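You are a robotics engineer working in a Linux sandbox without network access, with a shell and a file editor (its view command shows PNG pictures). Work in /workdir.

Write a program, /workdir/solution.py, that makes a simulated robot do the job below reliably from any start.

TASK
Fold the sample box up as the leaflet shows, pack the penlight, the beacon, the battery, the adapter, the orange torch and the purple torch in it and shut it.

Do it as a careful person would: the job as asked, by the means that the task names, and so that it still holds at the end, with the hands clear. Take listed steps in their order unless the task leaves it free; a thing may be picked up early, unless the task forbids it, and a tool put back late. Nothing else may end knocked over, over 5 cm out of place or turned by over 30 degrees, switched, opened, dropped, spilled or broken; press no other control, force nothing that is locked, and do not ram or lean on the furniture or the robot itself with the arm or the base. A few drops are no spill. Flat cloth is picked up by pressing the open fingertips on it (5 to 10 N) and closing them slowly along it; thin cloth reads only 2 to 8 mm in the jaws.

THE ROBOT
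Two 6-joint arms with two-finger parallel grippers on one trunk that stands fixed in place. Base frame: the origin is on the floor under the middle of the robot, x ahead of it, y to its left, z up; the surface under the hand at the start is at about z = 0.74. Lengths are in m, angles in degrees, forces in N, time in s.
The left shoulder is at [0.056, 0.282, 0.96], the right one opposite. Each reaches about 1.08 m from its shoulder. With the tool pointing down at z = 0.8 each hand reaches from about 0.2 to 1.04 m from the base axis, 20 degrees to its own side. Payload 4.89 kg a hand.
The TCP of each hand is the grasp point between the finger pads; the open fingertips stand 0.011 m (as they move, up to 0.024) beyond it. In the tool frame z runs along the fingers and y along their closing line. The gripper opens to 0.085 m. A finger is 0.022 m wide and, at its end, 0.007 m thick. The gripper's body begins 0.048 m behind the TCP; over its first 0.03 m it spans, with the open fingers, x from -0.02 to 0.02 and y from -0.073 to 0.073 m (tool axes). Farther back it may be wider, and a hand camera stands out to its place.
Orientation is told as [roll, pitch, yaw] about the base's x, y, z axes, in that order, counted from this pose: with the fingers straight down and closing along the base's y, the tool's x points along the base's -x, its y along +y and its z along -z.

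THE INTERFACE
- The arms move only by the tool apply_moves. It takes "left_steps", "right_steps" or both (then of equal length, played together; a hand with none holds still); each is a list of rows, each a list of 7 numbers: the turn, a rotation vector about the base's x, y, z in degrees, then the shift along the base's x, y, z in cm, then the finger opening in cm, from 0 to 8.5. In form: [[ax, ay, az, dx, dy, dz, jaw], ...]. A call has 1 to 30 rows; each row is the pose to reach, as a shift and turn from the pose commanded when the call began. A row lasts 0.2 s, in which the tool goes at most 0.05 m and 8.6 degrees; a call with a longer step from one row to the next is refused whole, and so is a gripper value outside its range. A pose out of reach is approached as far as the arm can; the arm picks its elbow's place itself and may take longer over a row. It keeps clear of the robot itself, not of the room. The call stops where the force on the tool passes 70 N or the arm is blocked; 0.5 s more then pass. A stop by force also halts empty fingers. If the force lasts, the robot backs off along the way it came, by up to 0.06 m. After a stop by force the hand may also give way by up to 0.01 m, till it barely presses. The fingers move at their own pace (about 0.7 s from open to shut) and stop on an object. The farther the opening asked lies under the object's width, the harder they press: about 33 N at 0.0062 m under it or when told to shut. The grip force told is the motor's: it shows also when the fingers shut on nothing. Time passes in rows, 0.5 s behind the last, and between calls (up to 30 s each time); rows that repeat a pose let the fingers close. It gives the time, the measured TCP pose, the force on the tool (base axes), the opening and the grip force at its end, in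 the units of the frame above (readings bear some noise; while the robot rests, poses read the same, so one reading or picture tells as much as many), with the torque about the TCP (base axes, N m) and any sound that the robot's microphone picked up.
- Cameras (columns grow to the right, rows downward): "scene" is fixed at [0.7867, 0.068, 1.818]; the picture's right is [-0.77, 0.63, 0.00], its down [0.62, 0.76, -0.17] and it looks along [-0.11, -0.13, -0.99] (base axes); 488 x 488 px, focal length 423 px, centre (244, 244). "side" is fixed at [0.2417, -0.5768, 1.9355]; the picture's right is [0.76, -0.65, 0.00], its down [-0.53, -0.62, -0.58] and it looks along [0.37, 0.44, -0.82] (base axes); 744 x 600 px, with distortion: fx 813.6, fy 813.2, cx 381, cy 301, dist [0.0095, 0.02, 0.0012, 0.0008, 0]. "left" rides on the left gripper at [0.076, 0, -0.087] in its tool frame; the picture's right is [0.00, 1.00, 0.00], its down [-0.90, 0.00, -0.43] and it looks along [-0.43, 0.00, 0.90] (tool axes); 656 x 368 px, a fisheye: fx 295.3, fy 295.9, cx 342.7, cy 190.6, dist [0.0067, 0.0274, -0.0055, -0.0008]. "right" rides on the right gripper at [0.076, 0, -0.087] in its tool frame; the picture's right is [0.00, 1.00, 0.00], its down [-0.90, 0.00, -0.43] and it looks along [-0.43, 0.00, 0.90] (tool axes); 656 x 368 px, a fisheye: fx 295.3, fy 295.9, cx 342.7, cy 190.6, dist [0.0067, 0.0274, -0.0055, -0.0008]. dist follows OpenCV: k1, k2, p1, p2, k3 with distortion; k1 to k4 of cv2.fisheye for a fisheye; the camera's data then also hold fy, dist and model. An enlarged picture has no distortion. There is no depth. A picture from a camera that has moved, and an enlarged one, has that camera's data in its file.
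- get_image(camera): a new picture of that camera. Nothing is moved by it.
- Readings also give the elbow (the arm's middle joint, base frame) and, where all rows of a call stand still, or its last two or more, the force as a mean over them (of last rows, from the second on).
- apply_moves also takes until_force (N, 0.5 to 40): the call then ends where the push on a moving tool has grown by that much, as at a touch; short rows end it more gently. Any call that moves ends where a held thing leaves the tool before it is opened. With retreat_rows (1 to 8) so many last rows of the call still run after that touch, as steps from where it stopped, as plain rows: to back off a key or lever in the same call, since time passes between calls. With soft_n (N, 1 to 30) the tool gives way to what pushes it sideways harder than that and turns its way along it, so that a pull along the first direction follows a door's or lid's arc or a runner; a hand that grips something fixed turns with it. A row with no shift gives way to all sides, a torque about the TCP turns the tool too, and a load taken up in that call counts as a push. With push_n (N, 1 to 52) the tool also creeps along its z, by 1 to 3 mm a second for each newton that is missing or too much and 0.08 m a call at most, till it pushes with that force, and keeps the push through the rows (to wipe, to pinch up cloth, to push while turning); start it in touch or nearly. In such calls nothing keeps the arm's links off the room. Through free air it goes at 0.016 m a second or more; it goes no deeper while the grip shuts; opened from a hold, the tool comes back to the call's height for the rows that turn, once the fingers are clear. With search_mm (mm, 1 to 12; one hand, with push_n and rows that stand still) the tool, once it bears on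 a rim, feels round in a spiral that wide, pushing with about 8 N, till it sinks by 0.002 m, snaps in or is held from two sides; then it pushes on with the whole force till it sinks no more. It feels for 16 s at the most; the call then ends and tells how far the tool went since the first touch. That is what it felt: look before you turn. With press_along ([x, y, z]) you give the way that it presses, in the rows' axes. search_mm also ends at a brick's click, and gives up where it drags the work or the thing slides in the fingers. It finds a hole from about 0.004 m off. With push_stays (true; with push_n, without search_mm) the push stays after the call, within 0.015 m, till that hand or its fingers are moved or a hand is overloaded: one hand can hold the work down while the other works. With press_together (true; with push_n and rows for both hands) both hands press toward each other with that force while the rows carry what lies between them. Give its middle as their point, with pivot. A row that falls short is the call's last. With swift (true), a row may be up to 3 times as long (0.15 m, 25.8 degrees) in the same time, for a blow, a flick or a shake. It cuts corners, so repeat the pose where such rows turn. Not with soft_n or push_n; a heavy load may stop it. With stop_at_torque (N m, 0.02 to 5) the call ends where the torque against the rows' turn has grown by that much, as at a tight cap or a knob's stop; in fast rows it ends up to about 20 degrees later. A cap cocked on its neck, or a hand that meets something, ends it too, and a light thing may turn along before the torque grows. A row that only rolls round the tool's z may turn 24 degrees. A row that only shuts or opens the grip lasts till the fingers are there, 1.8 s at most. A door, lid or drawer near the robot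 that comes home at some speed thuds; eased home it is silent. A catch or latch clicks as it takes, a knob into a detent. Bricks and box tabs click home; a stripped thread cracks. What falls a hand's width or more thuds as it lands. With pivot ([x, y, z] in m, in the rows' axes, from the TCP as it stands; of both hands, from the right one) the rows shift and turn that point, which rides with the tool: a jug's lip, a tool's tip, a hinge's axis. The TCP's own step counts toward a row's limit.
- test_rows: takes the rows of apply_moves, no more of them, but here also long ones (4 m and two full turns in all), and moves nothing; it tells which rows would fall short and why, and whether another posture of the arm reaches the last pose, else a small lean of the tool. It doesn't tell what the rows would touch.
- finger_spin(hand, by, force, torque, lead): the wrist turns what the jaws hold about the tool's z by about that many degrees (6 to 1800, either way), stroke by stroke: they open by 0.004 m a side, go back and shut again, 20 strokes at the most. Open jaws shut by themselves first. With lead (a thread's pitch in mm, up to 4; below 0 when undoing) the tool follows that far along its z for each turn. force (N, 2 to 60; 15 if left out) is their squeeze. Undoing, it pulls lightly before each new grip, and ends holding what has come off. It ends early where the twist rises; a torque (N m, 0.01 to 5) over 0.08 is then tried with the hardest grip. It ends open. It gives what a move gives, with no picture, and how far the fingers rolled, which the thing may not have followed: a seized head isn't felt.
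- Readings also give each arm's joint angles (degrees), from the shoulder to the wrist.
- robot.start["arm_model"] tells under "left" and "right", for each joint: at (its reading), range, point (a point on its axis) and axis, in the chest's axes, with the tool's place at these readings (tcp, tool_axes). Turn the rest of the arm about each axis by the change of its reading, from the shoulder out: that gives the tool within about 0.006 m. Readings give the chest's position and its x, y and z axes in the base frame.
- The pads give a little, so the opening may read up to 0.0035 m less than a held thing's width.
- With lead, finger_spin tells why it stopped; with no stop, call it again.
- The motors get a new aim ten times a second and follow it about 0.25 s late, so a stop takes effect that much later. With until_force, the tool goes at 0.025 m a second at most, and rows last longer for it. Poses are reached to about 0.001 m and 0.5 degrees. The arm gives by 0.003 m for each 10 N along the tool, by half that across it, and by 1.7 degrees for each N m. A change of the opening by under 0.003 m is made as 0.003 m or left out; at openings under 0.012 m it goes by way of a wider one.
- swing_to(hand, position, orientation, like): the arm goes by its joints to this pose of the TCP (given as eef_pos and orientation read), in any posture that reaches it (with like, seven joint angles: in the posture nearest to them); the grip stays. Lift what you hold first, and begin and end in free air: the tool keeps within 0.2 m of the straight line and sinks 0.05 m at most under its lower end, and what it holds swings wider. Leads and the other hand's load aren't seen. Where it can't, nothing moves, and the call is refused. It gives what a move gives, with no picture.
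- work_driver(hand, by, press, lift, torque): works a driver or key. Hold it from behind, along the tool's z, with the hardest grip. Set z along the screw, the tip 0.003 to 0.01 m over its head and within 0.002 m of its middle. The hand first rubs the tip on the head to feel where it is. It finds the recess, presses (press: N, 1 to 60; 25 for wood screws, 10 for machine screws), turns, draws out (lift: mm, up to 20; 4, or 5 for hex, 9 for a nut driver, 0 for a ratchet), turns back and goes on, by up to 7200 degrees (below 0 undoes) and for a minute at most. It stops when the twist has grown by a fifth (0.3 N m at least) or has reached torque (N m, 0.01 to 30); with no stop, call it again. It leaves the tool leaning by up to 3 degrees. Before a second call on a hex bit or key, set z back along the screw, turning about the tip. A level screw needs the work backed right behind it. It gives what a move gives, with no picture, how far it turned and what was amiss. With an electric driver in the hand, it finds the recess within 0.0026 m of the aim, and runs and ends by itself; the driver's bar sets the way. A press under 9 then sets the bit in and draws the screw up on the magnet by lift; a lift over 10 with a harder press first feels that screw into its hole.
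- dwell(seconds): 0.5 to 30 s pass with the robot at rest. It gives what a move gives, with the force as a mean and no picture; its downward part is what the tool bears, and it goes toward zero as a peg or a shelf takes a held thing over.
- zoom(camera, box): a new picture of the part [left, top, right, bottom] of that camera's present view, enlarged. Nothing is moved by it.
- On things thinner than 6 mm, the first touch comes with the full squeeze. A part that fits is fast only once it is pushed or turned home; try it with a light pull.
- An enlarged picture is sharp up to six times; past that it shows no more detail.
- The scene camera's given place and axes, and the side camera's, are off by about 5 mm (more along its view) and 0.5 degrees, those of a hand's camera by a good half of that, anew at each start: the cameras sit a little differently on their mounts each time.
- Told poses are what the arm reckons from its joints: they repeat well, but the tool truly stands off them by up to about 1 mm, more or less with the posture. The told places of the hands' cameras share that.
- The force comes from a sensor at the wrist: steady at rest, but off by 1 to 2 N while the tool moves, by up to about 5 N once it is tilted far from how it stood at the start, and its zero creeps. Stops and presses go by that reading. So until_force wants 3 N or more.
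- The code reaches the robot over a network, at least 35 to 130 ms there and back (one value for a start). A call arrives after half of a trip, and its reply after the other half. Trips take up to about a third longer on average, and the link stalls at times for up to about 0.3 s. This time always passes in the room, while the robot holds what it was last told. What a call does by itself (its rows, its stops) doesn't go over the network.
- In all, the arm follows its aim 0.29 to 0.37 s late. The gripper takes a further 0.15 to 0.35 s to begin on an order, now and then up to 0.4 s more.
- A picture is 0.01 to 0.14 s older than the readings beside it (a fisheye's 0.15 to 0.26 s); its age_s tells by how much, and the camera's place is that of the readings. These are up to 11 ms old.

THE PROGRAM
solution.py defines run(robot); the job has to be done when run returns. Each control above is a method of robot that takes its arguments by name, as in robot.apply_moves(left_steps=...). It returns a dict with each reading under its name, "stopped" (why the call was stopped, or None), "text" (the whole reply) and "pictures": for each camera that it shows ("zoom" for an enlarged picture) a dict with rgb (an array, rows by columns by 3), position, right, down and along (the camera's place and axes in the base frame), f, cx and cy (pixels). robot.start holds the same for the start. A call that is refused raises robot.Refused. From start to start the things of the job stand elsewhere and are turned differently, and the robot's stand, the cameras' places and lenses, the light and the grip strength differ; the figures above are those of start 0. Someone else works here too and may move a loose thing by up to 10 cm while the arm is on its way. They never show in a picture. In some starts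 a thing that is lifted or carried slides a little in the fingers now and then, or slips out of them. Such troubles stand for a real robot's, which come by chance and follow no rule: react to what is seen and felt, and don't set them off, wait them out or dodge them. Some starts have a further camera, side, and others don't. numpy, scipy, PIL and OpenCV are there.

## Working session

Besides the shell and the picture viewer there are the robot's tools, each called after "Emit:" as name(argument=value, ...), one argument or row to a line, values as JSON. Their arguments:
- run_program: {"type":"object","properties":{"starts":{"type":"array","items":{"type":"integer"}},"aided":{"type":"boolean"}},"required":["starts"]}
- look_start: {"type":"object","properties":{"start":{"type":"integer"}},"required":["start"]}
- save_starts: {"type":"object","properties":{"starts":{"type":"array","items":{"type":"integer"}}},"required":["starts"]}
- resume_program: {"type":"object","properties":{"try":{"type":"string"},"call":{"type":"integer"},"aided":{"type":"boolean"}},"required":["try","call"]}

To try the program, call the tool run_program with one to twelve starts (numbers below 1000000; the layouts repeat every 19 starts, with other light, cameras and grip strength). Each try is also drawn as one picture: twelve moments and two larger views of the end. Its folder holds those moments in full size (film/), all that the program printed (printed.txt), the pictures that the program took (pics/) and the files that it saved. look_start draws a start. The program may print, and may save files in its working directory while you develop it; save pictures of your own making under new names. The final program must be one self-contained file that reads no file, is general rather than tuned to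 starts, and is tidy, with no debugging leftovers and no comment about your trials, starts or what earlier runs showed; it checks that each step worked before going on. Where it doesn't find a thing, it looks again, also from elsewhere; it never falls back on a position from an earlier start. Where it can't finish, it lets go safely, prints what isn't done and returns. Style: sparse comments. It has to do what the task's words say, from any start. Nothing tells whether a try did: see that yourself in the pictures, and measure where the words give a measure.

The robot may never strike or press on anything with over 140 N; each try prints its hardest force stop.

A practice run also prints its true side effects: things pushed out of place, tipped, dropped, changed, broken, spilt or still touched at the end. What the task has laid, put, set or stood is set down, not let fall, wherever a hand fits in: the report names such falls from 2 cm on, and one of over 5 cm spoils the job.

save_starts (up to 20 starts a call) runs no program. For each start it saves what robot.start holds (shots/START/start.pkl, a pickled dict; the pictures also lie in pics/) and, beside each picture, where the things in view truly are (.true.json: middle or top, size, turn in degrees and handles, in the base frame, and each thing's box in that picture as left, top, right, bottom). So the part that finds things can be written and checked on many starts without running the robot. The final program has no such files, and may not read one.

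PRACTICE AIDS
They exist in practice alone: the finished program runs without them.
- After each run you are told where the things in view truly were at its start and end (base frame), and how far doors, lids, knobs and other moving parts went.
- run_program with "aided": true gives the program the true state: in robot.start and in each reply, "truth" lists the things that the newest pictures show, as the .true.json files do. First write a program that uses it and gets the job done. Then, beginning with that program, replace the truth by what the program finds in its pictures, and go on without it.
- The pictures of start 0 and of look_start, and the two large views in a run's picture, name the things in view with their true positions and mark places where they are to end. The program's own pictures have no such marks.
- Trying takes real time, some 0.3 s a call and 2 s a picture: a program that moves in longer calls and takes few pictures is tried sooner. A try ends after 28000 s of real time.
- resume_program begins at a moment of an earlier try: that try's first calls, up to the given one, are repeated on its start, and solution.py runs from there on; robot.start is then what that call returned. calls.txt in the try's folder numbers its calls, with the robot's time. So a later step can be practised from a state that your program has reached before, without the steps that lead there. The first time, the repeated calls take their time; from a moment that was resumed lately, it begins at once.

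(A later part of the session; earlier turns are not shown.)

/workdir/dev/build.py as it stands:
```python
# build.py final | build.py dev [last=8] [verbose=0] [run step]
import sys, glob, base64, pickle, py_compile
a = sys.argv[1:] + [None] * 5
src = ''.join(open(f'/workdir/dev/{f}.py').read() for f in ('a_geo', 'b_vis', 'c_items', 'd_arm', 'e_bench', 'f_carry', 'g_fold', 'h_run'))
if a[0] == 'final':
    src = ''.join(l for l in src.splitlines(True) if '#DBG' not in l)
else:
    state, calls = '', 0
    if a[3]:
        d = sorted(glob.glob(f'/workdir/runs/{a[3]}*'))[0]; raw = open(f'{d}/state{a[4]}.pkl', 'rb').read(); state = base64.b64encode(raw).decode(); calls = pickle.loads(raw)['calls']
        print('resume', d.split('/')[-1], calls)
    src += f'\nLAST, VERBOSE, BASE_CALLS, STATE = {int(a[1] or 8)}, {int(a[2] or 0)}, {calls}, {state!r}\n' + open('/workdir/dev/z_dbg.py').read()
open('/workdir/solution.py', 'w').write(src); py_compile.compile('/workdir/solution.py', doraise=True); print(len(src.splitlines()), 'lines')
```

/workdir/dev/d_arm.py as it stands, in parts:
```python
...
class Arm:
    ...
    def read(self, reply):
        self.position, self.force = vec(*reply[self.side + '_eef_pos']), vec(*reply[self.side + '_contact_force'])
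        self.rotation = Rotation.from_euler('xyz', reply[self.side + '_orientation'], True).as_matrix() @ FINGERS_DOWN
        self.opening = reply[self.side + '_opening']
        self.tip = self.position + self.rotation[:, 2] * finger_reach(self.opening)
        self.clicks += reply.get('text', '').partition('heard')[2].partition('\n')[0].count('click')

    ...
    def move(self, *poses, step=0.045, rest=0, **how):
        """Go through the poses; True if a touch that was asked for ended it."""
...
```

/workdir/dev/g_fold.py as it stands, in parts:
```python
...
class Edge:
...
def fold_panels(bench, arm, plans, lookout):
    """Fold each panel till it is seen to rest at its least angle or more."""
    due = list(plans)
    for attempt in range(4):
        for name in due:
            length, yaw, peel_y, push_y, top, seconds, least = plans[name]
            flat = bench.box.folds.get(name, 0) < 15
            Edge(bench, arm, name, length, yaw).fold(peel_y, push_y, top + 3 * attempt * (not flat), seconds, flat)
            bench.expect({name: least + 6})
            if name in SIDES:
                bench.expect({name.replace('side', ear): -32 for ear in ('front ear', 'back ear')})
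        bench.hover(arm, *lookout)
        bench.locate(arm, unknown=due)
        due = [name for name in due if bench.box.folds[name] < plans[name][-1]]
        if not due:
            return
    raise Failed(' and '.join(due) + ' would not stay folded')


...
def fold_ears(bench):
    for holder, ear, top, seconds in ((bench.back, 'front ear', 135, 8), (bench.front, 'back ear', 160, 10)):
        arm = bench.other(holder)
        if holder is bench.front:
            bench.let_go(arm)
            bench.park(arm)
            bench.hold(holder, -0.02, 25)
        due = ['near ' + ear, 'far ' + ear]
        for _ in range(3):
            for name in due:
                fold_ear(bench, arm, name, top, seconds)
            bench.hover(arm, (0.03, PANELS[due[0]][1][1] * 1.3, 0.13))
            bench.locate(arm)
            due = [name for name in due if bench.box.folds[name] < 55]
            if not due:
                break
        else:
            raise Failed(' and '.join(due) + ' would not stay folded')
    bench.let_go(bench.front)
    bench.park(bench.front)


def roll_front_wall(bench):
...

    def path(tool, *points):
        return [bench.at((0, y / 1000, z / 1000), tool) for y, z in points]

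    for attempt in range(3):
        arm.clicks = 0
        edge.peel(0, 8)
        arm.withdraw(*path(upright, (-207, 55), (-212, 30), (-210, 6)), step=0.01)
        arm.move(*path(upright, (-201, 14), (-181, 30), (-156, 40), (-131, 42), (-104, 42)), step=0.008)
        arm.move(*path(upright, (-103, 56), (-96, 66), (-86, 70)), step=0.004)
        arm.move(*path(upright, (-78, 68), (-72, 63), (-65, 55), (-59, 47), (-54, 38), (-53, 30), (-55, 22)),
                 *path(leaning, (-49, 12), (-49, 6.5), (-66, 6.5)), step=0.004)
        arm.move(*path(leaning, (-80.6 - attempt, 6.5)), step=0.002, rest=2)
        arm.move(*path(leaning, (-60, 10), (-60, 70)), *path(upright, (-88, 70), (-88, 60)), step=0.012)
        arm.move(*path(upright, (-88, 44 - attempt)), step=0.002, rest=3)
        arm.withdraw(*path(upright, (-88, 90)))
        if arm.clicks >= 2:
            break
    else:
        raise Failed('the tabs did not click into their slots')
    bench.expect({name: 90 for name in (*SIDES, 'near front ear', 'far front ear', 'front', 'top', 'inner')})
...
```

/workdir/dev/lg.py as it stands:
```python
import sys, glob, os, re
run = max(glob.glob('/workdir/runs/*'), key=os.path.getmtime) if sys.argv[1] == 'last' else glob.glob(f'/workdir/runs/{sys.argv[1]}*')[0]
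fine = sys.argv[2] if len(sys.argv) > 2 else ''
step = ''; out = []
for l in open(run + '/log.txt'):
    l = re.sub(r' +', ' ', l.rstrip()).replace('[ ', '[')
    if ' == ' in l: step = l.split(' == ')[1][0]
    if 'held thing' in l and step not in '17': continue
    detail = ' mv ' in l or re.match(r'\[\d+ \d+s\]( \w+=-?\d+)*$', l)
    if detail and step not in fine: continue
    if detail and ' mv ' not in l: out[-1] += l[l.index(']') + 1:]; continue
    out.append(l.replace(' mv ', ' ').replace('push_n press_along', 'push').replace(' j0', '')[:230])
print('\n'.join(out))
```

```bash
cd /workdir/dev; cat b_vis.py; cat e7.py; cat e8.py; cat e15.py; cat m.py tr.py
```

```text
# Colours are log ratios less those of the table: warm is red over blue, green is green over both.
CARD_WARM = 0.54


class Camera:
    """What is learnt of a hand camera: the table's colour in it and how it sits on its mount."""

    def __init__(self):
        self.table, self.mount = None, np.zeros(6)


class View:
    def __init__(self, picture, camera):
        self.data, self.camera = picture, camera
        self.axes = np.array([picture['right'], picture['down'], picture['along']], float)
        self.position = np.array(picture['position'], float)
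        log = np.log(cv2.GaussianBlur(picture['rgb'].astype(np.float32), (0, 0), 0.8) + 4)
        red, green, blue = cv2.split(log)
        self.colour = np.dstack([red - blue, green - (red + blue) / 2, (red + green + blue) / 3])
        self.size = self.colour.shape[:2]
        if camera.table is None:
            camera.table = self.table_colour()
        self.colour -= camera.table
        warm, green, light = cv2.split(self.colour)
        neutral = (abs(green) < 0.09) & (light > -1.0)
        self.card = neutral & (warm > CARD_WARM * 0.6) & (warm < CARD_WARM * 1.5)
        self.table = neutral & (abs(warm) < 0.085)

    def table_colour(self):
        """The bluest colour that covers much of the work area."""
        grid = np.mgrid[0.5:1:0.005, -0.5:0.4:0.005].reshape(2, -1).T
        seen = self.sample(self.colour, self.project(np.c_[grid, np.full(len(grid), TABLE)]))
        seen = seen[seen[:, 2] > np.log(60)]
        counts, edges = np.histogram(seen[:, 0], np.arange(-1, 1, 0.04))
        warm = edges[np.argmax(counts > 0.3 * counts.max())] + 0.03
        return np.median(seen[abs(seen[:, 0] - warm) < 0.07], 0)

    def project(self, points, mount=None):
        mount = self.camera.mount if mount is None else mount
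        ray = ((points - self.position) @ self.axes.T - mount[:3]) @ Rotation.from_rotvec(mount[3:]).as_matrix()
        radius = np.hypot(ray[..., 0], ray[..., 1]) + 1e-9
        angle = np.minimum(np.arctan2(radius, ray[..., 2]), 1.5)
        scale = angle * np.polyval([*self.data['dist'][::-1], 1], angle ** 2) / radius
        return np.stack([self.data['cx'] + self.data['f'] * scale * ray[..., 0],
                         self.data['cy'] + self.data['fy'] * scale * ray[..., 1]], -1)

    @staticmethod
    def sample(image, pixels):
        """The image's values at these pixels, 0 outside it."""
        flat = pixels.reshape(-1, 2).astype(np.float32)
        padded = np.resize(flat, (len(flat) // 1000 + 1, 1000, 2))
        values = cv2.remap(image.astype(np.float32), padded, None, cv2.INTER_LINEAR)
        return values.reshape(-1, *image.shape[2:])[:len(flat)].reshape(*pixels.shape[:-1], *image.shape[2:])

    def plan(self, image, corner, shape, cell, height):
        """The image as seen from straight above on a level plane; rows run along x."""
        cells = np.moveaxis(np.indices(shape), 0, -1) * cell + corner
        return self.sample(image, self.project(np.dstack([cells, np.full(shape, TABLE + height)])))

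    def silhouette(self, box, zoom=1):
        pixels = (self.project(box.folded()) + 0.5) * zoom - 0.5
        fixed = np.round(pixels * 8).astype(np.int32)
        mask = np.zeros(np.multiply(self.size, zoom), np.uint8)
        for under, over in zip(FACES[::2], FACES[1::2]):
            a, b = fixed[under], fixed[over]
            for shape in (a, b, *np.stack([a, b, np.roll(b, -1, 0), np.roll(a, -1, 0)], 1)):
                cv2.fillPoly(mask, [shape], 1, shift=3)
        return mask

    def mismatch(self, box):
        inside = self.silhouette(box) > 0
        return (inside & self.table).sum() + (~inside & self.card).sum()

    def edges(self, box, reach):
        """Pair the box's silhouette with the card's edge against the table, up to reach pixels off."""
        pixels = self.project(box.folded())
        along = self.project(box.folded(OUTLINE + TANGENT * 0.001)) - pixels
        normal = along[:, ::-1] * (1, -1) / (np.linalg.norm(along, axis=1, keepdims=True) + 1e-9)
        mask = self.silhouette(box, 3)

        def covered(offset):
            return self.sample(mask, (pixels + normal * offset + 0.5) * 3 - 0.5) > 0.5

        normal *= np.where(covered(0.7), -1, 1)[:, None]
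        index = np.flatnonzero(~covered(0.7) & ~covered(5) & covered(-0.7) & covered(-5))
        steps = np.arange(-reach - 4, reach + 4.1, 0.5)
        probes = pixels[index, None] + normal[index, None] * steps[:, None]
        card, table = self.sample(self.card, probes), self.sample(self.table, probes)
        warm = self.sample(self.colour[..., 0], probes) - CARD_WARM / 2
        here, after = warm[:, 8:-8], warm[:, 9:-7]
        crossing = (here > 0) & (after <= 0) & (card[:, :-16] > 0.5) & (table[:, 16:] > 0.5)
        offsets = np.where(crossing, steps[8:-8] + 0.5 * here / np.maximum(here - after, 1e-6), np.inf)
        offset = offsets[np.arange(len(index)), np.argmin(abs(offsets), 1)]
        found = np.isfinite(offset)
        contradicted = ~found & ((table[:, 0] > 0.5) | (card[:, -1] > 0.5))
        kept = index[found]
        return kept, normal[kept], pixels[kept] + normal[kept] * offset[found, None], contradicted.sum()


def search_box(views, folds, yaws):
    """The place and turn at which the box's footprint best covers the card in these views."""
    cell, corner, shape, half = 0.004, vec(0.0, -0.9), (350, 450), 80
    evidence = sum(view.plan(view.card * 1.0 - view.table, corner, shape, cell, 0.01) for view in views)
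    evidence = np.clip(evidence, -1, 1).astype(np.float32)
    best = (-np.inf, None)
    for yaw in yaws:
        points = Box(0, 0, yaw, folds).folded()[:, :2]
        middle = (points.min(0) + points.max(0)) / 2
        inside = np.zeros((2 * half + 1, 2 * half + 1), np.uint8)
        for face in FACES:
            cv2.fillPoly(inside, [np.round((points[face] - middle)[:, ::-1] / cell + half).astype(np.int32)], 1)
        pattern = 2.0 * inside - cv2.dilate(inside, np.ones((11, 11)))
        scores = cv2.matchTemplate(evidence, pattern.astype(np.float32), cv2.TM_CCORR)
        at = np.unravel_index(scores.argmax(), scores.shape)
        if scores[at] > best[0]:
            best = scores[at], Box(*(corner + (np.add(at, half)) * cell - middle), yaw, folds)
    return best[1]


def fit_box(views, box, loose=(), calibrate=False, reaches=(24, 12, 6, 3)):
    """Refine the box's pose, its loose creases and, if asked, the cameras' mounts; None if it won't fit."""
    cameras = list(dict.fromkeys(view.camera for view in views)) if calibrate else []
    prior = np.r_[box.pose, [box.folds.get(name, 0) for name in loose], np.zeros(6 * len(cameras))]
    spread = np.r_[0.03, 0.03, 8, [10] * len(loose), ([0.003] * 3 + [0.005] * 3) * len(cameras)]

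    def unpack(state):
        values = prior + state * spread
        mounts = dict(zip(cameras, values[3 + len(loose):].reshape(-1, 6)))
        return Box(*values[:3], {**box.folds, **dict(zip(loose, values[3:]))}), mounts

    def misfit(state):
        guess, mounts = unpack(state)
        points = guess.folded()
        return np.concatenate([((view.project(points[index], mounts.get(view.camera)) - edge) * normal).sum(1)
                               for view, (index, normal, edge, _) in zip(views, pairs)])

    state, fitted, unit = np.zeros(len(prior)), box, np.eye(len(prior))
    for reach in reaches:
        pairs = [view.edges(fitted, reach) for view in views]
        slopes = np.array([misfit(state + step * 0.01) - misfit(state - step * 0.01) for step in unit]).T * 50
        for _ in range(4):
            residual = misfit(state)
            weights = 0.25 / (1 + (residual * 4 / reach) ** 2)
            knowledge = slopes.T * weights @ slopes + unit
            state = state - np.linalg.solve(knowledge, slopes.T * weights @ residual + state)
        fitted, mounts = unpack(state)
        for camera, mount in mounts.items():
            camera.mount = mount
    matched, contradicted = sum(len(pair[0]) for pair in pairs), sum(pair[3] for pair in pairs)
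    own = 3 + len(loose)
    error = np.sqrt(np.diag(np.linalg.inv(knowledge[:own, :own])))[:3] * spread[:3]
    fit_box.info = (matched, contradicted, error * (1e3, 1e3, 1), np.sqrt(np.mean(residual ** 2)), pairs) #DBG
    sure = matched > 5 * contradicted and max(error[:2]) < 0.001 and error[2] < 0.6
    return fitted if sure else None
def run(robot):
    j = Job(robot); j.getcams(); j.truth(); F = j.F; A = F.A; s = j
    j.hide = ("back", "lid", "wing")
    s.hold(F.B, 0, 0.05, force=35, jaw=4, lean=25)
    s.peel(A, (0, -0.0916), (0, -1), 0.101, 50, force=8, yaw=90)
    p = s.pose(A)[0]; s.sync(A); Q = F.Q(90)
    s.mv(A, [s.tip((0, -0.207, 0.055), Q), s.tip((0, -0.212, 0.03), Q), s.tip((0, -0.21, 0.006), Q)], step=0.01); s.sync(A); s.rep('free', A)
    s.mv(A, [s.tip((0, y - 0.011, z), Q) for y, z in ((-0.19, 0.014), (-0.17, 0.042), (-0.145, 0.062), (-0.12, 0.072), (-0.10, 0.074), (-0.08, 0.074))], step=0.008); s.rep('raise', A)
    s.sync(A)
    for u, z in ((12, 70), (18, 63), (25, 55), (32, 47), (38, 38), (39, 30), (36, 23), (31, 19), (25, 17), (20, 17), (17, 17)):
        s.mv(A, [s.tip((0, -0.0916 + u / 1e3, z / 1e3), Q)], step=0.004); s.rep('roll', A)
        if z in (55, 30): s.snap('c', 'side', F.p((0, -0.07, 0.04)), 0.12)
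        if np.linalg.norm(s.force(A)) > 35: break
    s.mv(A, [s.tip((0, -0.05, max(0.02, z / 1e3 + 0.01)), Q), s.tip((0, -0.03, 0.08), Q)], step=0.006); s.rep('off', A)
    s.snap('d', 'side', F.p((0, -0.07, 0.04)), 0.12)
def run(robot):
    j = Job(robot); j.getcams(); j.truth(); F = j.F; A = F.A; s = j
    j.hide = ("back", "lid", "wing", "E", "side"); Q = F.Q(90, ly=9)
    s.mv(F.B, [(None, None)], hold=4, push_n=45, push_stays=True, press_along=[0, 0, -1])
    s.mv(A, [s.tip((0, -0.055, 0.021), F.Q(90))], step=0.004); s.sync(A)
    s.mv(A, [s.tip((0, -0.049, 0.012), Q), s.tip((0, -0.049, 0.0065), Q)], step=0.004); s.sync(A); s.rep('low', A)
    for u in (31, 25, 20, 17, 15, 13, 11):
        r = s.mv(A, [s.tip((0, -0.0916 + u / 1e3, 0.0065), Q)], step=0.002); s.rep(('roll', u, s.T['sample box']['centre'][1]), A)
        if np.linalg.norm(s.force(A)) > 35: break
    s.mv(A, [s.tip((0, -0.06, 0.01), Q), s.tip((0, -0.06, 0.07), Q)], step=0.01); s.rep('off', A); Q = F.Q(90)
    s.mv(A, [s.tip((0, -0.088, 0.07), Q), s.tip((0, -0.088, 0.06), Q)]); s.sync(A)
    for z in range(53, 42, -3):
        r = s.mv(A, [s.tip((0, -0.088, z / 1e3), Q)], step=0.002, hold=1); s.rep(('press', z), A)
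    s.mv(A, [s.tip((0, -0.088, 0.09), Q), s.tip((0, -0.15, 0.12), Q)]); s.rep('off', A)
    s.snap('d', 'side', F.p((0, -0.07, 0.03)), 0.10)
def run(robot):
    j = Job(robot); j.getcams(); j.truth(); F = j.F; A, B = F.A, F.B; s = j
    j.hide = ("side", "front", "inner", "top", "E")
    s.sync(A); p, Q = s.cmd[A]
    s.mv(A, [(p + F.M @ V(0, 0.0, 0.07), Q, None)], step=0.02); s.sync(A)
    L = 40; Q = F.Q(90, ly=-L)
    def corner(y, z): return s.tip((0, y + 0.011 * cs(L)[0], z + 0.011 * cs(L)[1]), Q)
    s.mv(A, [corner(-0.088, 0.09), corner(-0.088, 0.062)])
    s.mv(A, [corner(-0.088, 0.045)], step=0.004, until_force=4)
    s.mv(A, [(None, None)], hold=4, push_n=15, push_stays=True, press_along=[0, 0, -1]); s.rep('hold', A)
    lp = lambda th: s.lidpose(th, d=np.interp(th, (100, 140), (0.148, 0.065)), lean=np.interp(th, (100, 160), (35, 12)))
    s.mv(B, [lp(a) for a in range(45, 146, 5)], step=0.02); s.rep('145', B)
    s.snap('a', 'side', F.p((0, -0.03, 0.08)), 0.16)
    s.sync(A); Q = F.Q(90)
    face = lambda y, z: s.tip((0, y - 0.011, z), Q)
    s.mv(A, [corner(-0.095, 0.062), corner(-0.13, 0.07)], step=0.02); s.sync(A); s.rep('left', A)
    s.mv(A, [face(-0.135, 0.075)])
    s.mv(B, [lp(a) for a in (150, 155, 159, 162)], step=0.01); s.rep('162', B)
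    s.snap('b', 'side', F.p((0, -0.03, 0.08)), 0.16)
    yh, zh = 0.0916 - 0.173 * cs(72)[1], 0.0505 + 0.173 * cs(72)[0]
    at = lambda b: face(yh - 0.0404 * cs(b)[0] - 0.0015 * cs(b)[1], max(0.056, zh - 0.0404 * cs(b)[1] - 0.012))
    for bs in ((20, 30, 40, 50), (60, 70), (78, 85)):
        s.mv(A, [at(b) for b in bs], step=0.006); s.rep(('sweep', s.T['sample box']['centre'][1], (F.M.T @ s.force(B))[1:]), A)
    s.snap('c', 'side', F.p((0, -0.03, 0.08)), 0.16)
    for th in (166, 170, 173):
        s.mv(B, [lp(th)], step=0.002); s.rep((th, s.T['sample box']['centre'][1]), B)
    s.snap('d', 'side', F.p((0, -0.03, 0.08)), 0.16)
    s.mv(A, [face(-0.10, 0.06), face(-0.13, 0.09)], step=0.015); s.rep('left', A)
    s.mv(B, [lp(182)], step=0.002); s.rep('shut', B)
    s.mv(B, [s.tip((0, 0.03, 0.04), F.Q(-90, ly=12))], step=0.002, until_force=8); s.rep('press', B)
    s.wait(5); s.snap('e', 'side', F.p((0, 0.0, 0.06)), 0.16); s.rep('press', B)
    s.rise(B, 0.16); s.park(B, 0.2); s.snap('f', 'side', F.p((0, 0.0, 0.06)), 0.16); s.rep('off', B)
    for k in range(3):
        s.wait(20); s.snap('g', 'side', F.p((0, 0.0, 0.06)), 0.16); print(s.T['lid']['now'], s.T['lid']['centre'])
import sys, glob, cv2, numpy as np, os
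# montage: m.py run cols size [patterns]
run = sorted(glob.glob(f'/workdir/runs/{sys.argv[1]}*'))[-1] if sys.argv[1] != 'last' else max(glob.glob('/workdir/runs/*'), key=os.path.getmtime)
cols = int(sys.argv[2]); W = int(sys.argv[3])
fs = [f for p in (sys.argv[4:] or ['s*.png']) for f in sorted(glob.glob(run + '/' + p)) if f.endswith('png')]
ims = []
for f in fs:
    im = cv2.imread(f); im = cv2.resize(im, (W, int(im.shape[0] * W / im.shape[1])), interpolation=cv2.INTER_AREA if W < im.shape[1] else cv2.INTER_CUBIC)
    cv2.putText(im, os.path.basename(f)[:-4], (4, 16), 0, 0.55, (0, 0, 255), 2); ims.append(im)
rows = []
for i in range(0, len(ims), cols):
    r = ims[i:i + cols]; H = max(x.shape[0] for x in r)
    r = [np.pad(x, ((0, H - x.shape[0]), (0, 0), (0, 0))) for x in r] + [np.zeros((H, W, 3), np.uint8)] * (cols - len(r))
    rows.append(np.hstack(r))
cv2.imwrite('/workdir/tmp/a.png', np.vstack(rows)); print(run, len(ims))
import json, glob, pickle, numpy as np
def truth(n):
    T = {}
    for f in sorted(glob.glob(f'/workdir/shots/{n}/pics/*.true.json')):
        t = json.load(open(f)); t = t if isinstance(t, list) else t.get('things', t)
        for x in t:
            k = x['name'].replace('sample box ', '')
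            if k == 'torch':
                k = 'torch' if 'torch' not in T or T['torch']['centre'] == x['centre'] else 'torch2'
            T[k] = x
    c = np.array(T['sample box']['centre']); yaw = T['sample box']['yaw']
    ys = {'lid flap': .334, 'lid': .227, 'back wall': .116, 'sample box': 0, 'front wall': -.116, 'inner wall': -.17}
    ks = sorted((k for k in ys if k in T), key=ys.get)
    if ys[ks[-1]] - ys[ks[0]] > .15:
        d = np.array(T[ks[-1]]['centre']) - np.array(T[ks[0]]['centre']); yaw = np.degrees(np.arctan2(d[1], d[0])) - 90
    T['pose'] = (c[0], c[1], yaw)
    return T
def start(n): return pickle.load(open(f'/workdir/shots/{n}/start.pkl', 'rb'))
def pic(f):
    import cv2
    d = json.load(open(f[:-4] + '.json')); d['rgb'] = cv2.imread(f)[..., ::-1].copy(); return d
def pics(run, pat='*'):
    return [(f.split('/')[-1][:-4], pic(f)) for f in sorted(glob.glob(f'/workdir/runs/{run}*/pics/{pat}.png')) if 'left' in f or 'right' in f]
def load(*mods):
    return ''.join(open(f'/workdir/dev/{f}.py').read() for f in mods or ('a_geo', 'b_vis', 'c_items', 'd_arm'))
```

```bash
cd /workdir/dev; python3 - <<'E'
s=open('g_fold.py').read()
old=s[s.index("        arm.move(*path(upright, (-201, 14), (-181, 30)"):s.index("        arm.move(*path(leaning, (-80.6 - attempt")]
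new='''        arm.move(*path(upright, (-201, 14), (-181, 42), (-156, 62), (-131, 72), (-111, 74), (-91, 74)), step=0.008)
        arm.move(*path(upright, (-80, 70), (-74, 63), (-67, 55), (-60, 47), (-54, 38), (-53, 30), (-55, 22)),
                 *path(leaning, (-49, 12), (-49, 6.5), (-66, 6.5)), step=0.004)
'''
s=s.replace(old,new).replace("ear): -32 for","ear): -38 for")
open('g_fold.py','w').write(s)
E
python3 build.py dev 6 2 039 4
```

```text
resume 039_start1 90
1281 lines
```

Emit:
resume_program(
  try="039_start1",
  call=90,
  aided=true,
)

```text
start 1: the program ran to its end; ended at 270 s after 43 calls; force stops 0; side effects: none; picture: runs/040_start1/film.png
truly, at the start (base frame, m): sample box middle [0.62, -0.182, 0.741], turned -5.0 degrees; penlight middle [0.651, 0.302, 0.749], turned -40.0 degrees; sample box inside top [0.62, -0.18, 0.743], turned -5.0 degrees; beacon middle [0.884, 0.322, 0.753], turned 3.0 degrees; battery middle [0.758, 0.243, 0.748], turned -129.0 degrees; adapter middle [0.814, -0.505, 0.751], turned -67.0 degrees; torch middle [0.543, -0.462, 0.751], turned -17.0 degrees; torch middle [0.645, -0.481, 0.751], turned -20.0 degrees; sample box lid flap middle [0.648, 0.151, 0.741], turned to 0.0 degrees (shut 90.0, open 0.0); sample box left lid wing middle [0.539, 0.056, 0.741], turned to 0.0 degrees (shut 90.0, open 0.0); sample box lid middle [0.639, 0.044, 0.741], turned to 0.0 degrees (shut 90.0, open 0.0); sample box inner wall middle [0.606, -0.353, 0.741], turned to 0.0 degrees (shut 90.0, open 0.0); sample box wall top middle [0.608, -0.326, 0.741], turned to -0.0 degrees (shut 90.0, open 0.0); sample box right lid wing middle [0.74, 0.039, 0.741], turned to 0.0 degrees (shut 90.0, open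 0.0); sample box front wall middle [0.61, -0.298, 0.741], turned to -0.0 degrees (shut 90.0, open 0.0); sample box right front ear middle [0.721, -0.308, 0.741], turned to -0.0 degrees (shut 90.0, open 0.0)
truly, at the end (base frame, m): sample box middle [0.629, -0.171, 0.741], turned -5.0 degrees; penlight middle [0.651, 0.302, 0.749], turned -40.0 degrees; sample box inside top [0.629, -0.169, 0.743], turned -5.0 degrees; beacon middle [0.884, 0.322, 0.753], turned 3.0 degrees; battery middle [0.758, 0.243, 0.748], turned -129.0 degrees; adapter middle [0.814, -0.505, 0.751], turned -67.0 degrees; torch middle [0.543, -0.462, 0.751], turned -17.0 degrees; torch middle [0.645, -0.481, 0.751], turned -20.0 degrees; sample box inner wall middle [0.619, -0.289, 0.81], turned to 15.7 degrees (shut 90.0, open 0.0); sample box left back ear middle [0.575, -0.081, 0.768], turned to 95.4 degrees (shut 90.0, open 0.0); sample box right back ear middle [0.697, -0.089, 0.768], turned to 93.4 degrees (shut 90.0, open 0.0); sample box left side middle [0.54, -0.164, 0.766], turned to 85.2 degrees (shut 90.0, open 0.0); sample box right side middle [0.717, -0.178, 0.766], turned to 85.1 degrees (shut 90.0, open 0.0); sample box wall top middle [0.619, -0.293, 0.783], turned to 32.8 degrees (shut 90.0, open 0.0); sample box back wall middle [0.638, -0.055, 0.741], turned to -0.0 degrees (shut 90.0, open 0.0); sample box front wall middle [0.62, -0.277, 0.761], turned to 51.5 degrees (shut 90.0, open 0.0)
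truly, parts that move: sample box lid flap turns from 90 (shut) to 0 (open) degrees: 0 at the start, 0 to 0 on the way, 0 at the end; sample box left lid wing turns from 90 (shut) to 0 (open) degrees: 0 at the start, 0 to 0 on the way, 0 at the end; sample box lid turns from 90 (shut) to 0 (open) degrees: 0 at the start, 0 to 0 on the way, -0 at the end; sample box inner wall turns from 90 (shut) to 0 (open) degrees: 0 at the start, 0 to 35.2 on the way, 15.7 at the end; sample box wall top turns from 90 (shut) to 0 (open) degrees: -0 at the start, -0 to 62.1 on the way, 32.8 at the end; sample box right lid wing turns from 90 (shut) to 0 (open) degrees: 0 at the start, 0 to 0 on the way, -0 at the end; sample box front wall turns from 90 (shut) to 0 (open) degrees: -0 at the start, -0 to 92.2 on the way, 51.5 at the end; sample box right front ear turns from 90 (shut) to 0 (open) degrees: -0 at the start, -74.7 to 130.3 on the way, 96.1 at the end
FAILED rolling the front wall the right arm stopped: it fell short
```

```bash
cd /workdir/dev; python3 lg.py last 4
```

```text
[90 217s] == 4 rolling the front wall
[91 219s] l 4 tip [24. 94.5 111.1] f [-0.5 -0.1 -0.2] j30 fbe=94 ffe=77 fs=88 nbe=96 ns=88
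[93 221s] l 4 tip [14.3 68.8 73.2] f [-0.4 -0.2 -0.9] j30 fbe=94 ffe=77 fs=88 nbe=96 nfe=79 ns=88
[95 223s] l 4 tip [2.7 42.7 55.4] f [0.1 -0.7 -0.5] j30 fbe=94 ffe=77 fs=88 nbe=96 nfe=79 ns=88
[97 224s] l 2 tip [-0.7 36.9 18.4] f [-1.1 -1.1 -0.2] j30 fbe=94 ffe=77 fs=88 nbe=96 nfe=79 ns=88
[99 226s] l 6 tip [-0.6 37.1 8.9] f [-0.6 -0.1 0.2] j30 until_force
[100 227s] l 5 tip [0.5 37.1 7.8] f [-10.1 3.1 42.8] j32 push push_stays
[101 230s] r 9 tip [18.9 -93.1 139.5] f [-0.1 -0.1 0.7]
[103 232s] locate [624.9 -183.2 -4.5] err [-0.1 -0.2] m240 c0 ns=89/88 nfe=83/79 nbe=95/96 fs=89/88 ffe=80/77 fbe=95/94
[104 235s] r 14 tip [-0.2 -206.8 9.5] f [-0.3 0.8 0.6]
[105 237s] r 7 tip [-0.6 -206.6 0.1] f [-0.4 0.3 1.1] until_force
[106 239s] r 5 tip [-0.4 -204.5 0.2] f [-0. -7.5 0.4] push
[107 241s] r 7 tip [-0.4 -200.8 25.6] f [2. -6.2 1.2] push
[108 243s] r 9 tip [-0.7 -185.1 56.8] f [0.9 -5.8 1.9] push
[109 246s] r 8 tip [-0.6 -164.5 76.1] f [-0.4 -4.3 2.9] push
[109 246s] peel edge 1.0 end -4.0/50
[110 249s] r 12 tip [0.1 -208.4 6.2] f [-0.3 -0. 0.6]
[111 250s] r 4 tip [-0.2 -196.7 26.9] f [-0.2 -9.7 4.2] fbe=94 fs=85 front=11 inner=6 nbe=96 ns=86 top=14
[113 252s] r 4 tip [0.1 -178.4 47. ] f [-0.6 -5.3 3. ] fbe=94 fs=85 front=23 inner=11 nbe=96 ns=86 top=23
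[115 253s] r 4 tip [0. -157.5 62.7] f [0.8 -2.7 1.3] fbe=94 fs=84 front=38 inner=12 nbe=96 ns=85 top=24
[117 255s] r 4 tip [-0.2 -131.4 71.9] f [-1.1 -2. 1.2] fbe=94 ffe=83 front=57 inner=10 nbe=96 nfe=84 top=22
[119 256s] r 4 tip [0.1 -105.1 74.4] f [1.1 -2.2 0.5] fbe=94 ffe=88 front=83 inner=5 nbe=96 nfe=88 top=16
[121 258s] r 2 tip [-0.4 -92.6 73.8] f [-0.4 -4.5 -0.2] fbe=94 ffe=92 front=91 inner=6 nbe=96 nfe=92 top=18
[123 259s] r 4 tip [-0.1 -79.8 68.7] f [-0.5 -5.8 2.9] fbe=94 ffe=106 front=92 inner=11 nbe=96 nfe=110 top=40
[125 261s] r 4 tip [0.4 -71.8 60.6] f [-0.8 -6.7 7.7] fbe=94 ffe=106 front=92 inner=13 nbe=96 nfe=110 top=61
[127 262s] r 4 tip [1.2 -63.8 55.2] f [-2.4 -12.1 21.1] fbe=94 ffe=105 front=92 inner=35 nbe=96 nfe=109 top=54
[129 264s] r 4 tip [1.8 -60.8 53.8] f [-6.8 -21.1 44. ] fbe=94 ffe=105 front=92 inner=34 nbe=96 nfe=108 top=57
[130 264s] FAILED the right arm stopped: it fell short ['roll_front_wall:1039', 'move:497']
[131 266s] l 5 tip [-0.4 37. 50. ] f [-0.2 -1. -0.9] j30
[132 267s] l 5 tip [0.1 37.7 107.2] f [-0.7 -0.1 -1.7] j30
[133 270s] r 5 tip [3.3 -56.9 153.1] f [-0.2 0.1 0. ]
```

```bash
cd /workdir/runs; cat 020_start1/printed.txt | cut -c1-260 | tail -30; echo; cat 022_start1/printed.txt | cut -c1-260 | tail -22; echo; cd ../dev; python3 lg.py 039 4 | tail -24; python3 lg.py 038 4 | tail -24
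```

```text
[13] free tip=[   0.1 -208.5    5.5] f=[-0.5 -0.4  0.5] j=0 frontW=6 innerW=0 Lside=86 Rside=84 top=14 
[14] raise tip=[  0.  -91.5  75.1] f=[ 0.7 -1.7  2.7] j=0 frontW=68 innerW=10 LfrontE=86 RfrontE=85 top=61 
[15] roll tip=[ -0.  -79.4  69.5] f=[-2.  -1.1  3.1] j=0 frontW=76 innerW=10 LfrontE=87 RfrontE=87 top=66 
[16] roll tip=[  0.1 -72.7  63.9] f=[ 0.5 -1.2  4. ] j=0 frontW=81 innerW=11 LfrontE=90 RfrontE=92 top=72 
[17] roll tip=[  0.2 -65.6  55.5] f=[-0.3 -0.3  4.5] j=0 frontW=86 innerW=12 LfrontE=96 RfrontE=99 top=78 
[19] roll tip=[  0.4 -60.8  51.2] f=[-3.6 -6.1 13.6] j=0 frontW=91 innerW=10 LfrontE=97 RfrontE=103 top=84 
[20] roll tip=[  0.6 -52.8  39.8] f=[-0.1 -0.   7.8] j=0 frontW=91 innerW=19 LfrontE=92 RfrontE=92 top=98 
[21] roll tip=[  0.9 -51.1  31.6] f=[-0.9  1.6  6.5] j=0 frontW=90 innerW=33 LfrontE=91 RfrontE=91 top=98 
[23] roll tip=[  0.3 -54.   23.3] f=[0.1 2.7 5.1] j=0 frontW=90 innerW=47 LfrontE=90 RfrontE=90 top=98 
[24] roll tip=[  0.2 -58.6  19.1] f=[0.6 2.7 3.3] j=0 frontW=90 innerW=58 LfrontE=90 RfrontE=90 top=98 
[25] roll tip=[ -0.  -61.1  19.3] f=[ 0.  12.1  8.7] j=0 frontW=89 innerW=62 LfrontE=90 RfrontE=90 top=97 
[26] roll tip=[  0.3 -62.3  19.5] f=[-0.8 21.5  8.4] j=0 frontW=89 innerW=62 LfrontE=90 RfrontE=90 top=97 
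[27] roll tip=[  0.2 -64.1  19.5] f=[-0.8 27.   7.4] j=0 frontW=89 innerW=63 LfrontE=90 RfrontE=90 top=96 
[28] off tip=[ -0.2 -29.8  78.5] f=[-0.8 -0.5 -0.3] j=0 innerW=33 LfrontE=88 Lside=90 Rside=88 top=56 

[2] s tip=[ -0.9 -58.5  19.2] f=[0.6 2.7 3.3] j=0 frontW=90 innerW=58 Lside=90 Rside=90 top=98 
[2] s tip=[ 0.7 49.4  5.9] f=[-4.5  1.6 35.5] j=42 frontW=90 innerW=58 Lside=90 Rside=90 top=98 
[5] low tip=[ -0.  -49.1   4.9] f=[1.4 3.3 0.6] j=0 frontW=88 innerW=53 Lside=90 Rside=90 top=97 
[6] ('roll', 34, -0.183) tip=[ -0.6 -55.9   3.3] f=[ 0.9  6.8 -2.7] j=0 frontW=89 innerW=63 Lside=90 Rside=90 top=96 
[7] ('roll', 31, -0.183) tip=[ -0.6 -56.2   3.3] f=[ 0.5 14.1 -1.1] j=0 frontW=89 innerW=63 Lside=90 Rside=90 top=96 
[8] ('roll', 28, -0.183) tip=[ -0.6 -60.4   4.2] f=[-0.1 11.4  1.4] j=0 frontW=89 innerW=78 Lside=90 Rside=90 top=86 
[9] ('roll', 25, -0.183) tip=[ -0.6 -63.    4.7] f=[ 1.1 12.6 -0.6] j=0 frontW=89 innerW=86 Lside=90 Rside=90 top=81 
[10] ('roll', 22, -0.183) tip=[ -0.6 -65.3   4.8] f=[-0.1 14.8  2.2] j=0 frontW=89 innerW=94 Lside=90 Rside=90 top=76 
[11] ('roll', 19, -0.184) tip=[ -0.8 -69.    4.9] f=[-0.2 14.   1. ] j=0 frontW=89 innerW=103 Lside=90 Rside=90 top=71 
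[12] ('roll', 16, -0.184) tip=[ -0.8 -70.9   4.6] f=[-0.1 16.8  1.9] j=0 frontW=90 innerW=106 Lside=90 Rside=90 top=70 
[13] ('roll', 13, -0.184) tip=[ -0.8 -71.4   4.6] f=[-1.  24.4  0.3] j=0 frontW=90 innerW=107 Lside=90 Rside=90 top=70 
[14] ('roll', 10, -0.186) tip=[ -0.7 -73.3   4.8] f=[-0.2 29.6  1.2] j=0 frontW=90 innerW=107 Lside=90 Rside=90 top=70 
[16] off tip=[  0.1 -30.9  79.6] f=[-0.3 -0.3  0. ] j=0 frontW=90 innerW=107 Lside=90 Rside=90 top=70 

[104 235s] r 14 tip [-0.3 -207.2 9. ] f [-0.2 0.6 0.3]
[105 237s] r 7 tip [-0.3 -206.7 0.2] f [-0.9 0. 1.6] until_force
[106 239s] r 5 tip [-0.5 -204.4 0.4] f [-0.5 -7.2 0.8] push
[107 241s] r 7 tip [-0.4 -200.7 25.8] f [0.6 -5.2 0.8] push
[108 244s] r 9 tip [-0.3 -185.5 55.8] f [-0.2 -6.1 2. ] push
[109 246s] r 8 tip [-0.3 -163.5 76.1] f [-1.1 -4.3 2.5] push
[109 246s] peel edge 0.9 end -4.6/51
[110 249s] r 12 tip [-0.5 -209. 6.1] f [-0.6 -0.5 1.1]
[111 250s] r 4 tip [0. -195.9 24.1] f [0. -11.7 4.8] fbe=94 fs=85 front=6 inner=10 nbe=96 ns=86 top=19
[113 252s] r 4 tip [0.2 -169.7 36.2] f [0.2 -3.8 2.2] fbe=94 fs=85 front=24 inner=10 nbe=96 ns=86 top=32
[115 254s] r 4 tip [-0.3 -146.5 42.5] f [-1.7 -6.2 4.3] fbe=94 ffe=77 front=32 inner=13 nbe=96 nfe=79 top=46
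[117 255s] r 4 tip [0. -120.5 46.3] f [-2.5 -8.1 10.4] fbe=94 ffe=89 front=50 inner=5 nbe=96 nfe=88 top=102
[119 256s] r 2 tip [0.1 -108.6 49.3] f [-5.2 -13.4 18.1] fbe=94 ffe=112 front=64 inner=3 nbe=96 nfe=112 top=104
[121 258s] r 4 tip [0.1 -104.4 56.8] f [0.4 -2.3 1.4] fbe=94 ffe=88 front=67 inner=4 nbe=96 nfe=88 top=83
[123 259s] r 4 tip [0.4 -96.9 66. ] f [-0.6 -1.1 1.2] fbe=94 ffe=87 front=62 inner=4 nbe=96 nfe=87 top=80
[125 261s] r 3 tip [0. -86.4 70.1] f [-0.7 -1.4 1.3] fbe=94 ffe=87 front=61 inner=5 nbe=96 nfe=87 top=83
[127 262s] r 4 tip [0.2 -75.9 65.9] f [-0.9 -1.8 2.2] fbe=94 ffe=87 front=62 inner=6 nbe=96 nfe=87 top=90
[129 264s] r 4 tip [-0. -65.1 55.9] f [-0.1 -1.3 3.5] fbe=94 ffe=88 front=63 inner=9 nbe=96 nfe=89 top=99
[131 265s] r 4 tip [0.6 -60.6 51.1] f [-2.2 -8.6 16.8] fbe=94 ffe=102 front=67 inner=30 nbe=96 nfe=103 top=83
[133 267s] r 4 tip [0.7 -56.5 48.4] f [-8. -9.3 38.2] fbe=94 ffe=110 front=72 inner=36 nbe=96 nfe=110 top=79
[134 267s] FAILED the right arm stopped: it fell short ['roll_front_wall:1040', 'move:497']
[135 269s] l 5 tip [0.1 37.7 54.5] f [0.1 -0.9 -0.9] j30
[136 271s] l 6 tip [0.7 37.1 107.7] f [-0.7 -1. -1.4] j30
[137 273s] r 5 tip [0.4 -55. 148.5] f [-0.7 0.1 0.2]
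[50 106s] == 3 folding in the ears
[63 145s] locate [624.7 -183.4 -4.6] err [-0.3 -0.5] m223 c20 ns=85/84 nfe=80/78 nbe=-15/-16 fs=89/88 ffe=81/79 fbe=-25/-31
[72 163s] locate [623.2 -183.1 -4.9] err [-0.8 -0.2] m292 c8 ns=85/84 nfe=81/78 nbe=-16/nan fs=88/88 ffe=81/79 fbe=-25/nan
[85 206s] locate [623.7 -183.2 -4.8] err [-0.3 -0.2] m253 c2 ns=84/82 nfe=84/78 nbe=94/95 fs=87/86 ffe=81/79 fbe=95/94
[88 212s] == 4 rolling the front wall
[89 216s] l 14 tip [-0.1 36.4 17.7] f [-0. -1. -1.6] j30
[90 218s] l 6 tip [-0. 36.5 9.1] f [-1.2 -0.4 -0.3] j30 until_force
[91 219s] l 5 tip [0.8 36.4 8.1] f [-8.3 3.3 42.4] j32 push push_stays
[92 223s] r 9 tip [19.8 -93.1 139.9] f [-0.3 0.3 0.3]
[94 224s] locate [623.7 -183. -4.8] err [-0.3 -0.1] m238 c1 ns=84/82 nfe=86/78 nbe=95/95 fs=86/86 ffe=81/79 fbe=95/94
[95 228s] r 14 tip [0.1 -207.2 9. ] f [-0. 0.2 0.1]
[96 230s] r 7 tip [0.6 -206.7 0.1] f [0.4 0.8 1.8] until_force
[97 232s] r 5 tip [-0.1 -204.4 0.3] f [0.4 -8.3 0.9] push
[98 234s] r 7 tip [0.2 -200.9 25.7] f [-1.2 -5.7 0.8] push
[99 236s] r 9 tip [0.2 -185.1 55.7] f [-1.2 -5. 1.7] push
[100 239s] r 8 tip [0.2 -163.2 75.8] f [-1.1 -3.9 1.5] push
[100 239s] peel edge 0.9 end -5.0/51
[101 242s] r 12 tip [-1. -208.8 6. ] f [0.2 0.2 1. ]
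[102 247s] r 22 tip [0.4 -91.7 73.9] f [-0.9 -3.1 0.2]
[103 252s] STOP stopped in row 21 (right hand): the force on the tool passed its limit at 73 N (the readings are from after the stop); the commanded pose is now the m
[103 252s] r 30 tip [5.3 -59.8 54.9] f [-2.8 0.9 6.2]
[103 252s] FAILED the right arm stopped: stopped in row 21 (right hand): the force on the tool passed its limit at 73 N (the readings are from after the stop); the commanded pose is now the measured one ['roll_front_wall:1039', 'm
[104 253s] l 5 tip [3.3 36.5 106.4] f [0. -0.3 -1.3] j30
[105 255s] r 5 tip [4.6 -60.6 152.3] f [-0.6 0.1 0.3]
```

```bash
cd /workdir/dev; python3 - <<'E'
s=open('g_fold.py').read()
old=s[s.index("        arm.move(*path(upright, (-201, 14), (-181, 42)"):s.index("        arm.move(*path(leaning, (-80.6 - attempt")]
new='''        arm.move(*path(upright, (-201, 14), (-181, 44), (-156, 66), (-131, 79), (-111, 83), (-91, 83)), step=0.008)
        arm.move(*path(upright, (-76, 79), (-66, 70), (-58, 60), (-53, 51), (-50, 41), (-51, 30), (-54, 22)),
                 *path(leaning, (-49, 12), (-49, 6.5), (-66, 6.5)), step=0.004)
'''
s=s.replace(old,new).replace("'front ear', 135, 8)","'front ear', 149, 10)")
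open('g_fold.py','w').write(s)
E
python3 build.py dev 6 2 039 3
```

```text
resume 039_start1 52
1281 lines
```

Emit:
resume_program(
  try="039_start1",
  call=52,
  aided=true,
)

```text
start 1: the program ran to its end; ended at 400 s after 157 calls; force stops 0; side effects: none; picture: runs/041_start1/film.png
truly, at the start (base frame, m): sample box middle [0.62, -0.182, 0.741], turned -5.0 degrees; penlight middle [0.651, 0.302, 0.749], turned -40.0 degrees; sample box inside top [0.62, -0.18, 0.743], turned -5.0 degrees; beacon middle [0.884, 0.322, 0.753], turned 3.0 degrees; battery middle [0.758, 0.243, 0.748], turned -129.0 degrees; adapter middle [0.814, -0.505, 0.751], turned -67.0 degrees; torch middle [0.543, -0.462, 0.751], turned -17.0 degrees; torch middle [0.645, -0.481, 0.751], turned -20.0 degrees; sample box lid flap middle [0.648, 0.151, 0.741], turned to 0.0 degrees (shut 90.0, open 0.0); sample box left lid wing middle [0.539, 0.056, 0.741], turned to 0.0 degrees (shut 90.0, open 0.0); sample box lid middle [0.639, 0.044, 0.741], turned to 0.0 degrees (shut 90.0, open 0.0); sample box inner wall middle [0.606, -0.353, 0.741], turned to 0.0 degrees (shut 90.0, open 0.0); sample box wall top middle [0.608, -0.326, 0.741], turned to -0.0 degrees (shut 90.0, open 0.0); sample box right lid wing middle [0.74, 0.039, 0.741], turned to 0.0 degrees (shut 90.0, open 0.0); sample box front wall middle [0.61, -0.298, 0.741], turned to -0.0 degrees (shut 90.0, open 0.0); sample box right front ear middle [0.721, -0.308, 0.741], turned to -0.0 degrees (shut 90.0, open 0.0)
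truly, at the end (base frame, m): sample box middle [0.628, -0.185, 0.742], turned -5.0 degrees; penlight middle [0.651, 0.302, 0.749], turned -40.0 degrees; sample box inside top [0.628, -0.183, 0.743], turned -5.0 degrees; beacon middle [0.884, 0.322, 0.753], turned 3.0 degrees; battery middle [0.758, 0.243, 0.748], turned -129.0 degrees; adapter middle [0.814, -0.505, 0.751], turned -67.0 degrees; torch middle [0.543, -0.462, 0.751], turned -17.0 degrees; torch middle [0.645, -0.481, 0.751], turned -20.0 degrees; sample box lid middle [0.649, 0.041, 0.741], turned to 0.1 degrees (shut 90.0, open 0.0); sample box left lid wing middle [0.568, 0.052, 0.761], turned to 91.4 degrees (shut 90.0, open 0.0); sample box right lid wing middle [0.73, 0.037, 0.761], turned to 93.6 degrees (shut 90.0, open 0.0); sample box back wall middle [0.639, -0.069, 0.742], turned to -0.2 degrees (shut 90.0, open 0.0); sample box left back ear middle [0.577, -0.094, 0.766], turned to 94.4 degrees (shut 90.0, open 0.0); sample box right back ear middle [0.695, -0.105, 0.766], turned to 94.4 degrees (shut 90.0, open 0.0); sample box lid flap middle [0.658, 0.142, 0.756], turned to 44.5 degrees (shut 90.0, open 0.0); sample box left side middle [0.542, -0.177, 0.766], turned to 90.0 degrees (shut 90.0, open 0.0)
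truly, parts that move: sample box lid flap turns from 90 (shut) to 0 (open) degrees: 0 at the start, 0 to 89.7 on the way, 44.5 at the end; sample box left lid wing turns from 90 (shut) to 0 (open) degrees: 0 at the start, 0 to 153.4 on the way, 91.4 at the end; sample box lid turns from 90 (shut) to 0 (open) degrees: 0 at the start, -0.2 to 0.3 on the way, 0.1 at the end; sample box inner wall turns from 90 (shut) to 0 (open) degrees: 0 at the start, 0 to 106.3 on the way, 92.3 at the end; sample box wall top turns from 90 (shut) to 0 (open) degrees: -0 at the start, -0 to 98.3 on the way, 86.9 at the end; sample box right lid wing turns from 90 (shut) to 0 (open) degrees: 0 at the start, 0 to 156.9 on the way, 93.6 at the end; sample box front wall turns from 90 (shut) to 0 (open) degrees: -0 at the start, -0 to 90.6 on the way, 89.4 at the end; sample box right front ear turns from 90 (shut) to 0 (open) degrees: -0 at the start, -74.7 to 143.3 on the way, 89.6 at the end
FAILED creasing the wings and the flap the box is not to be seen
```

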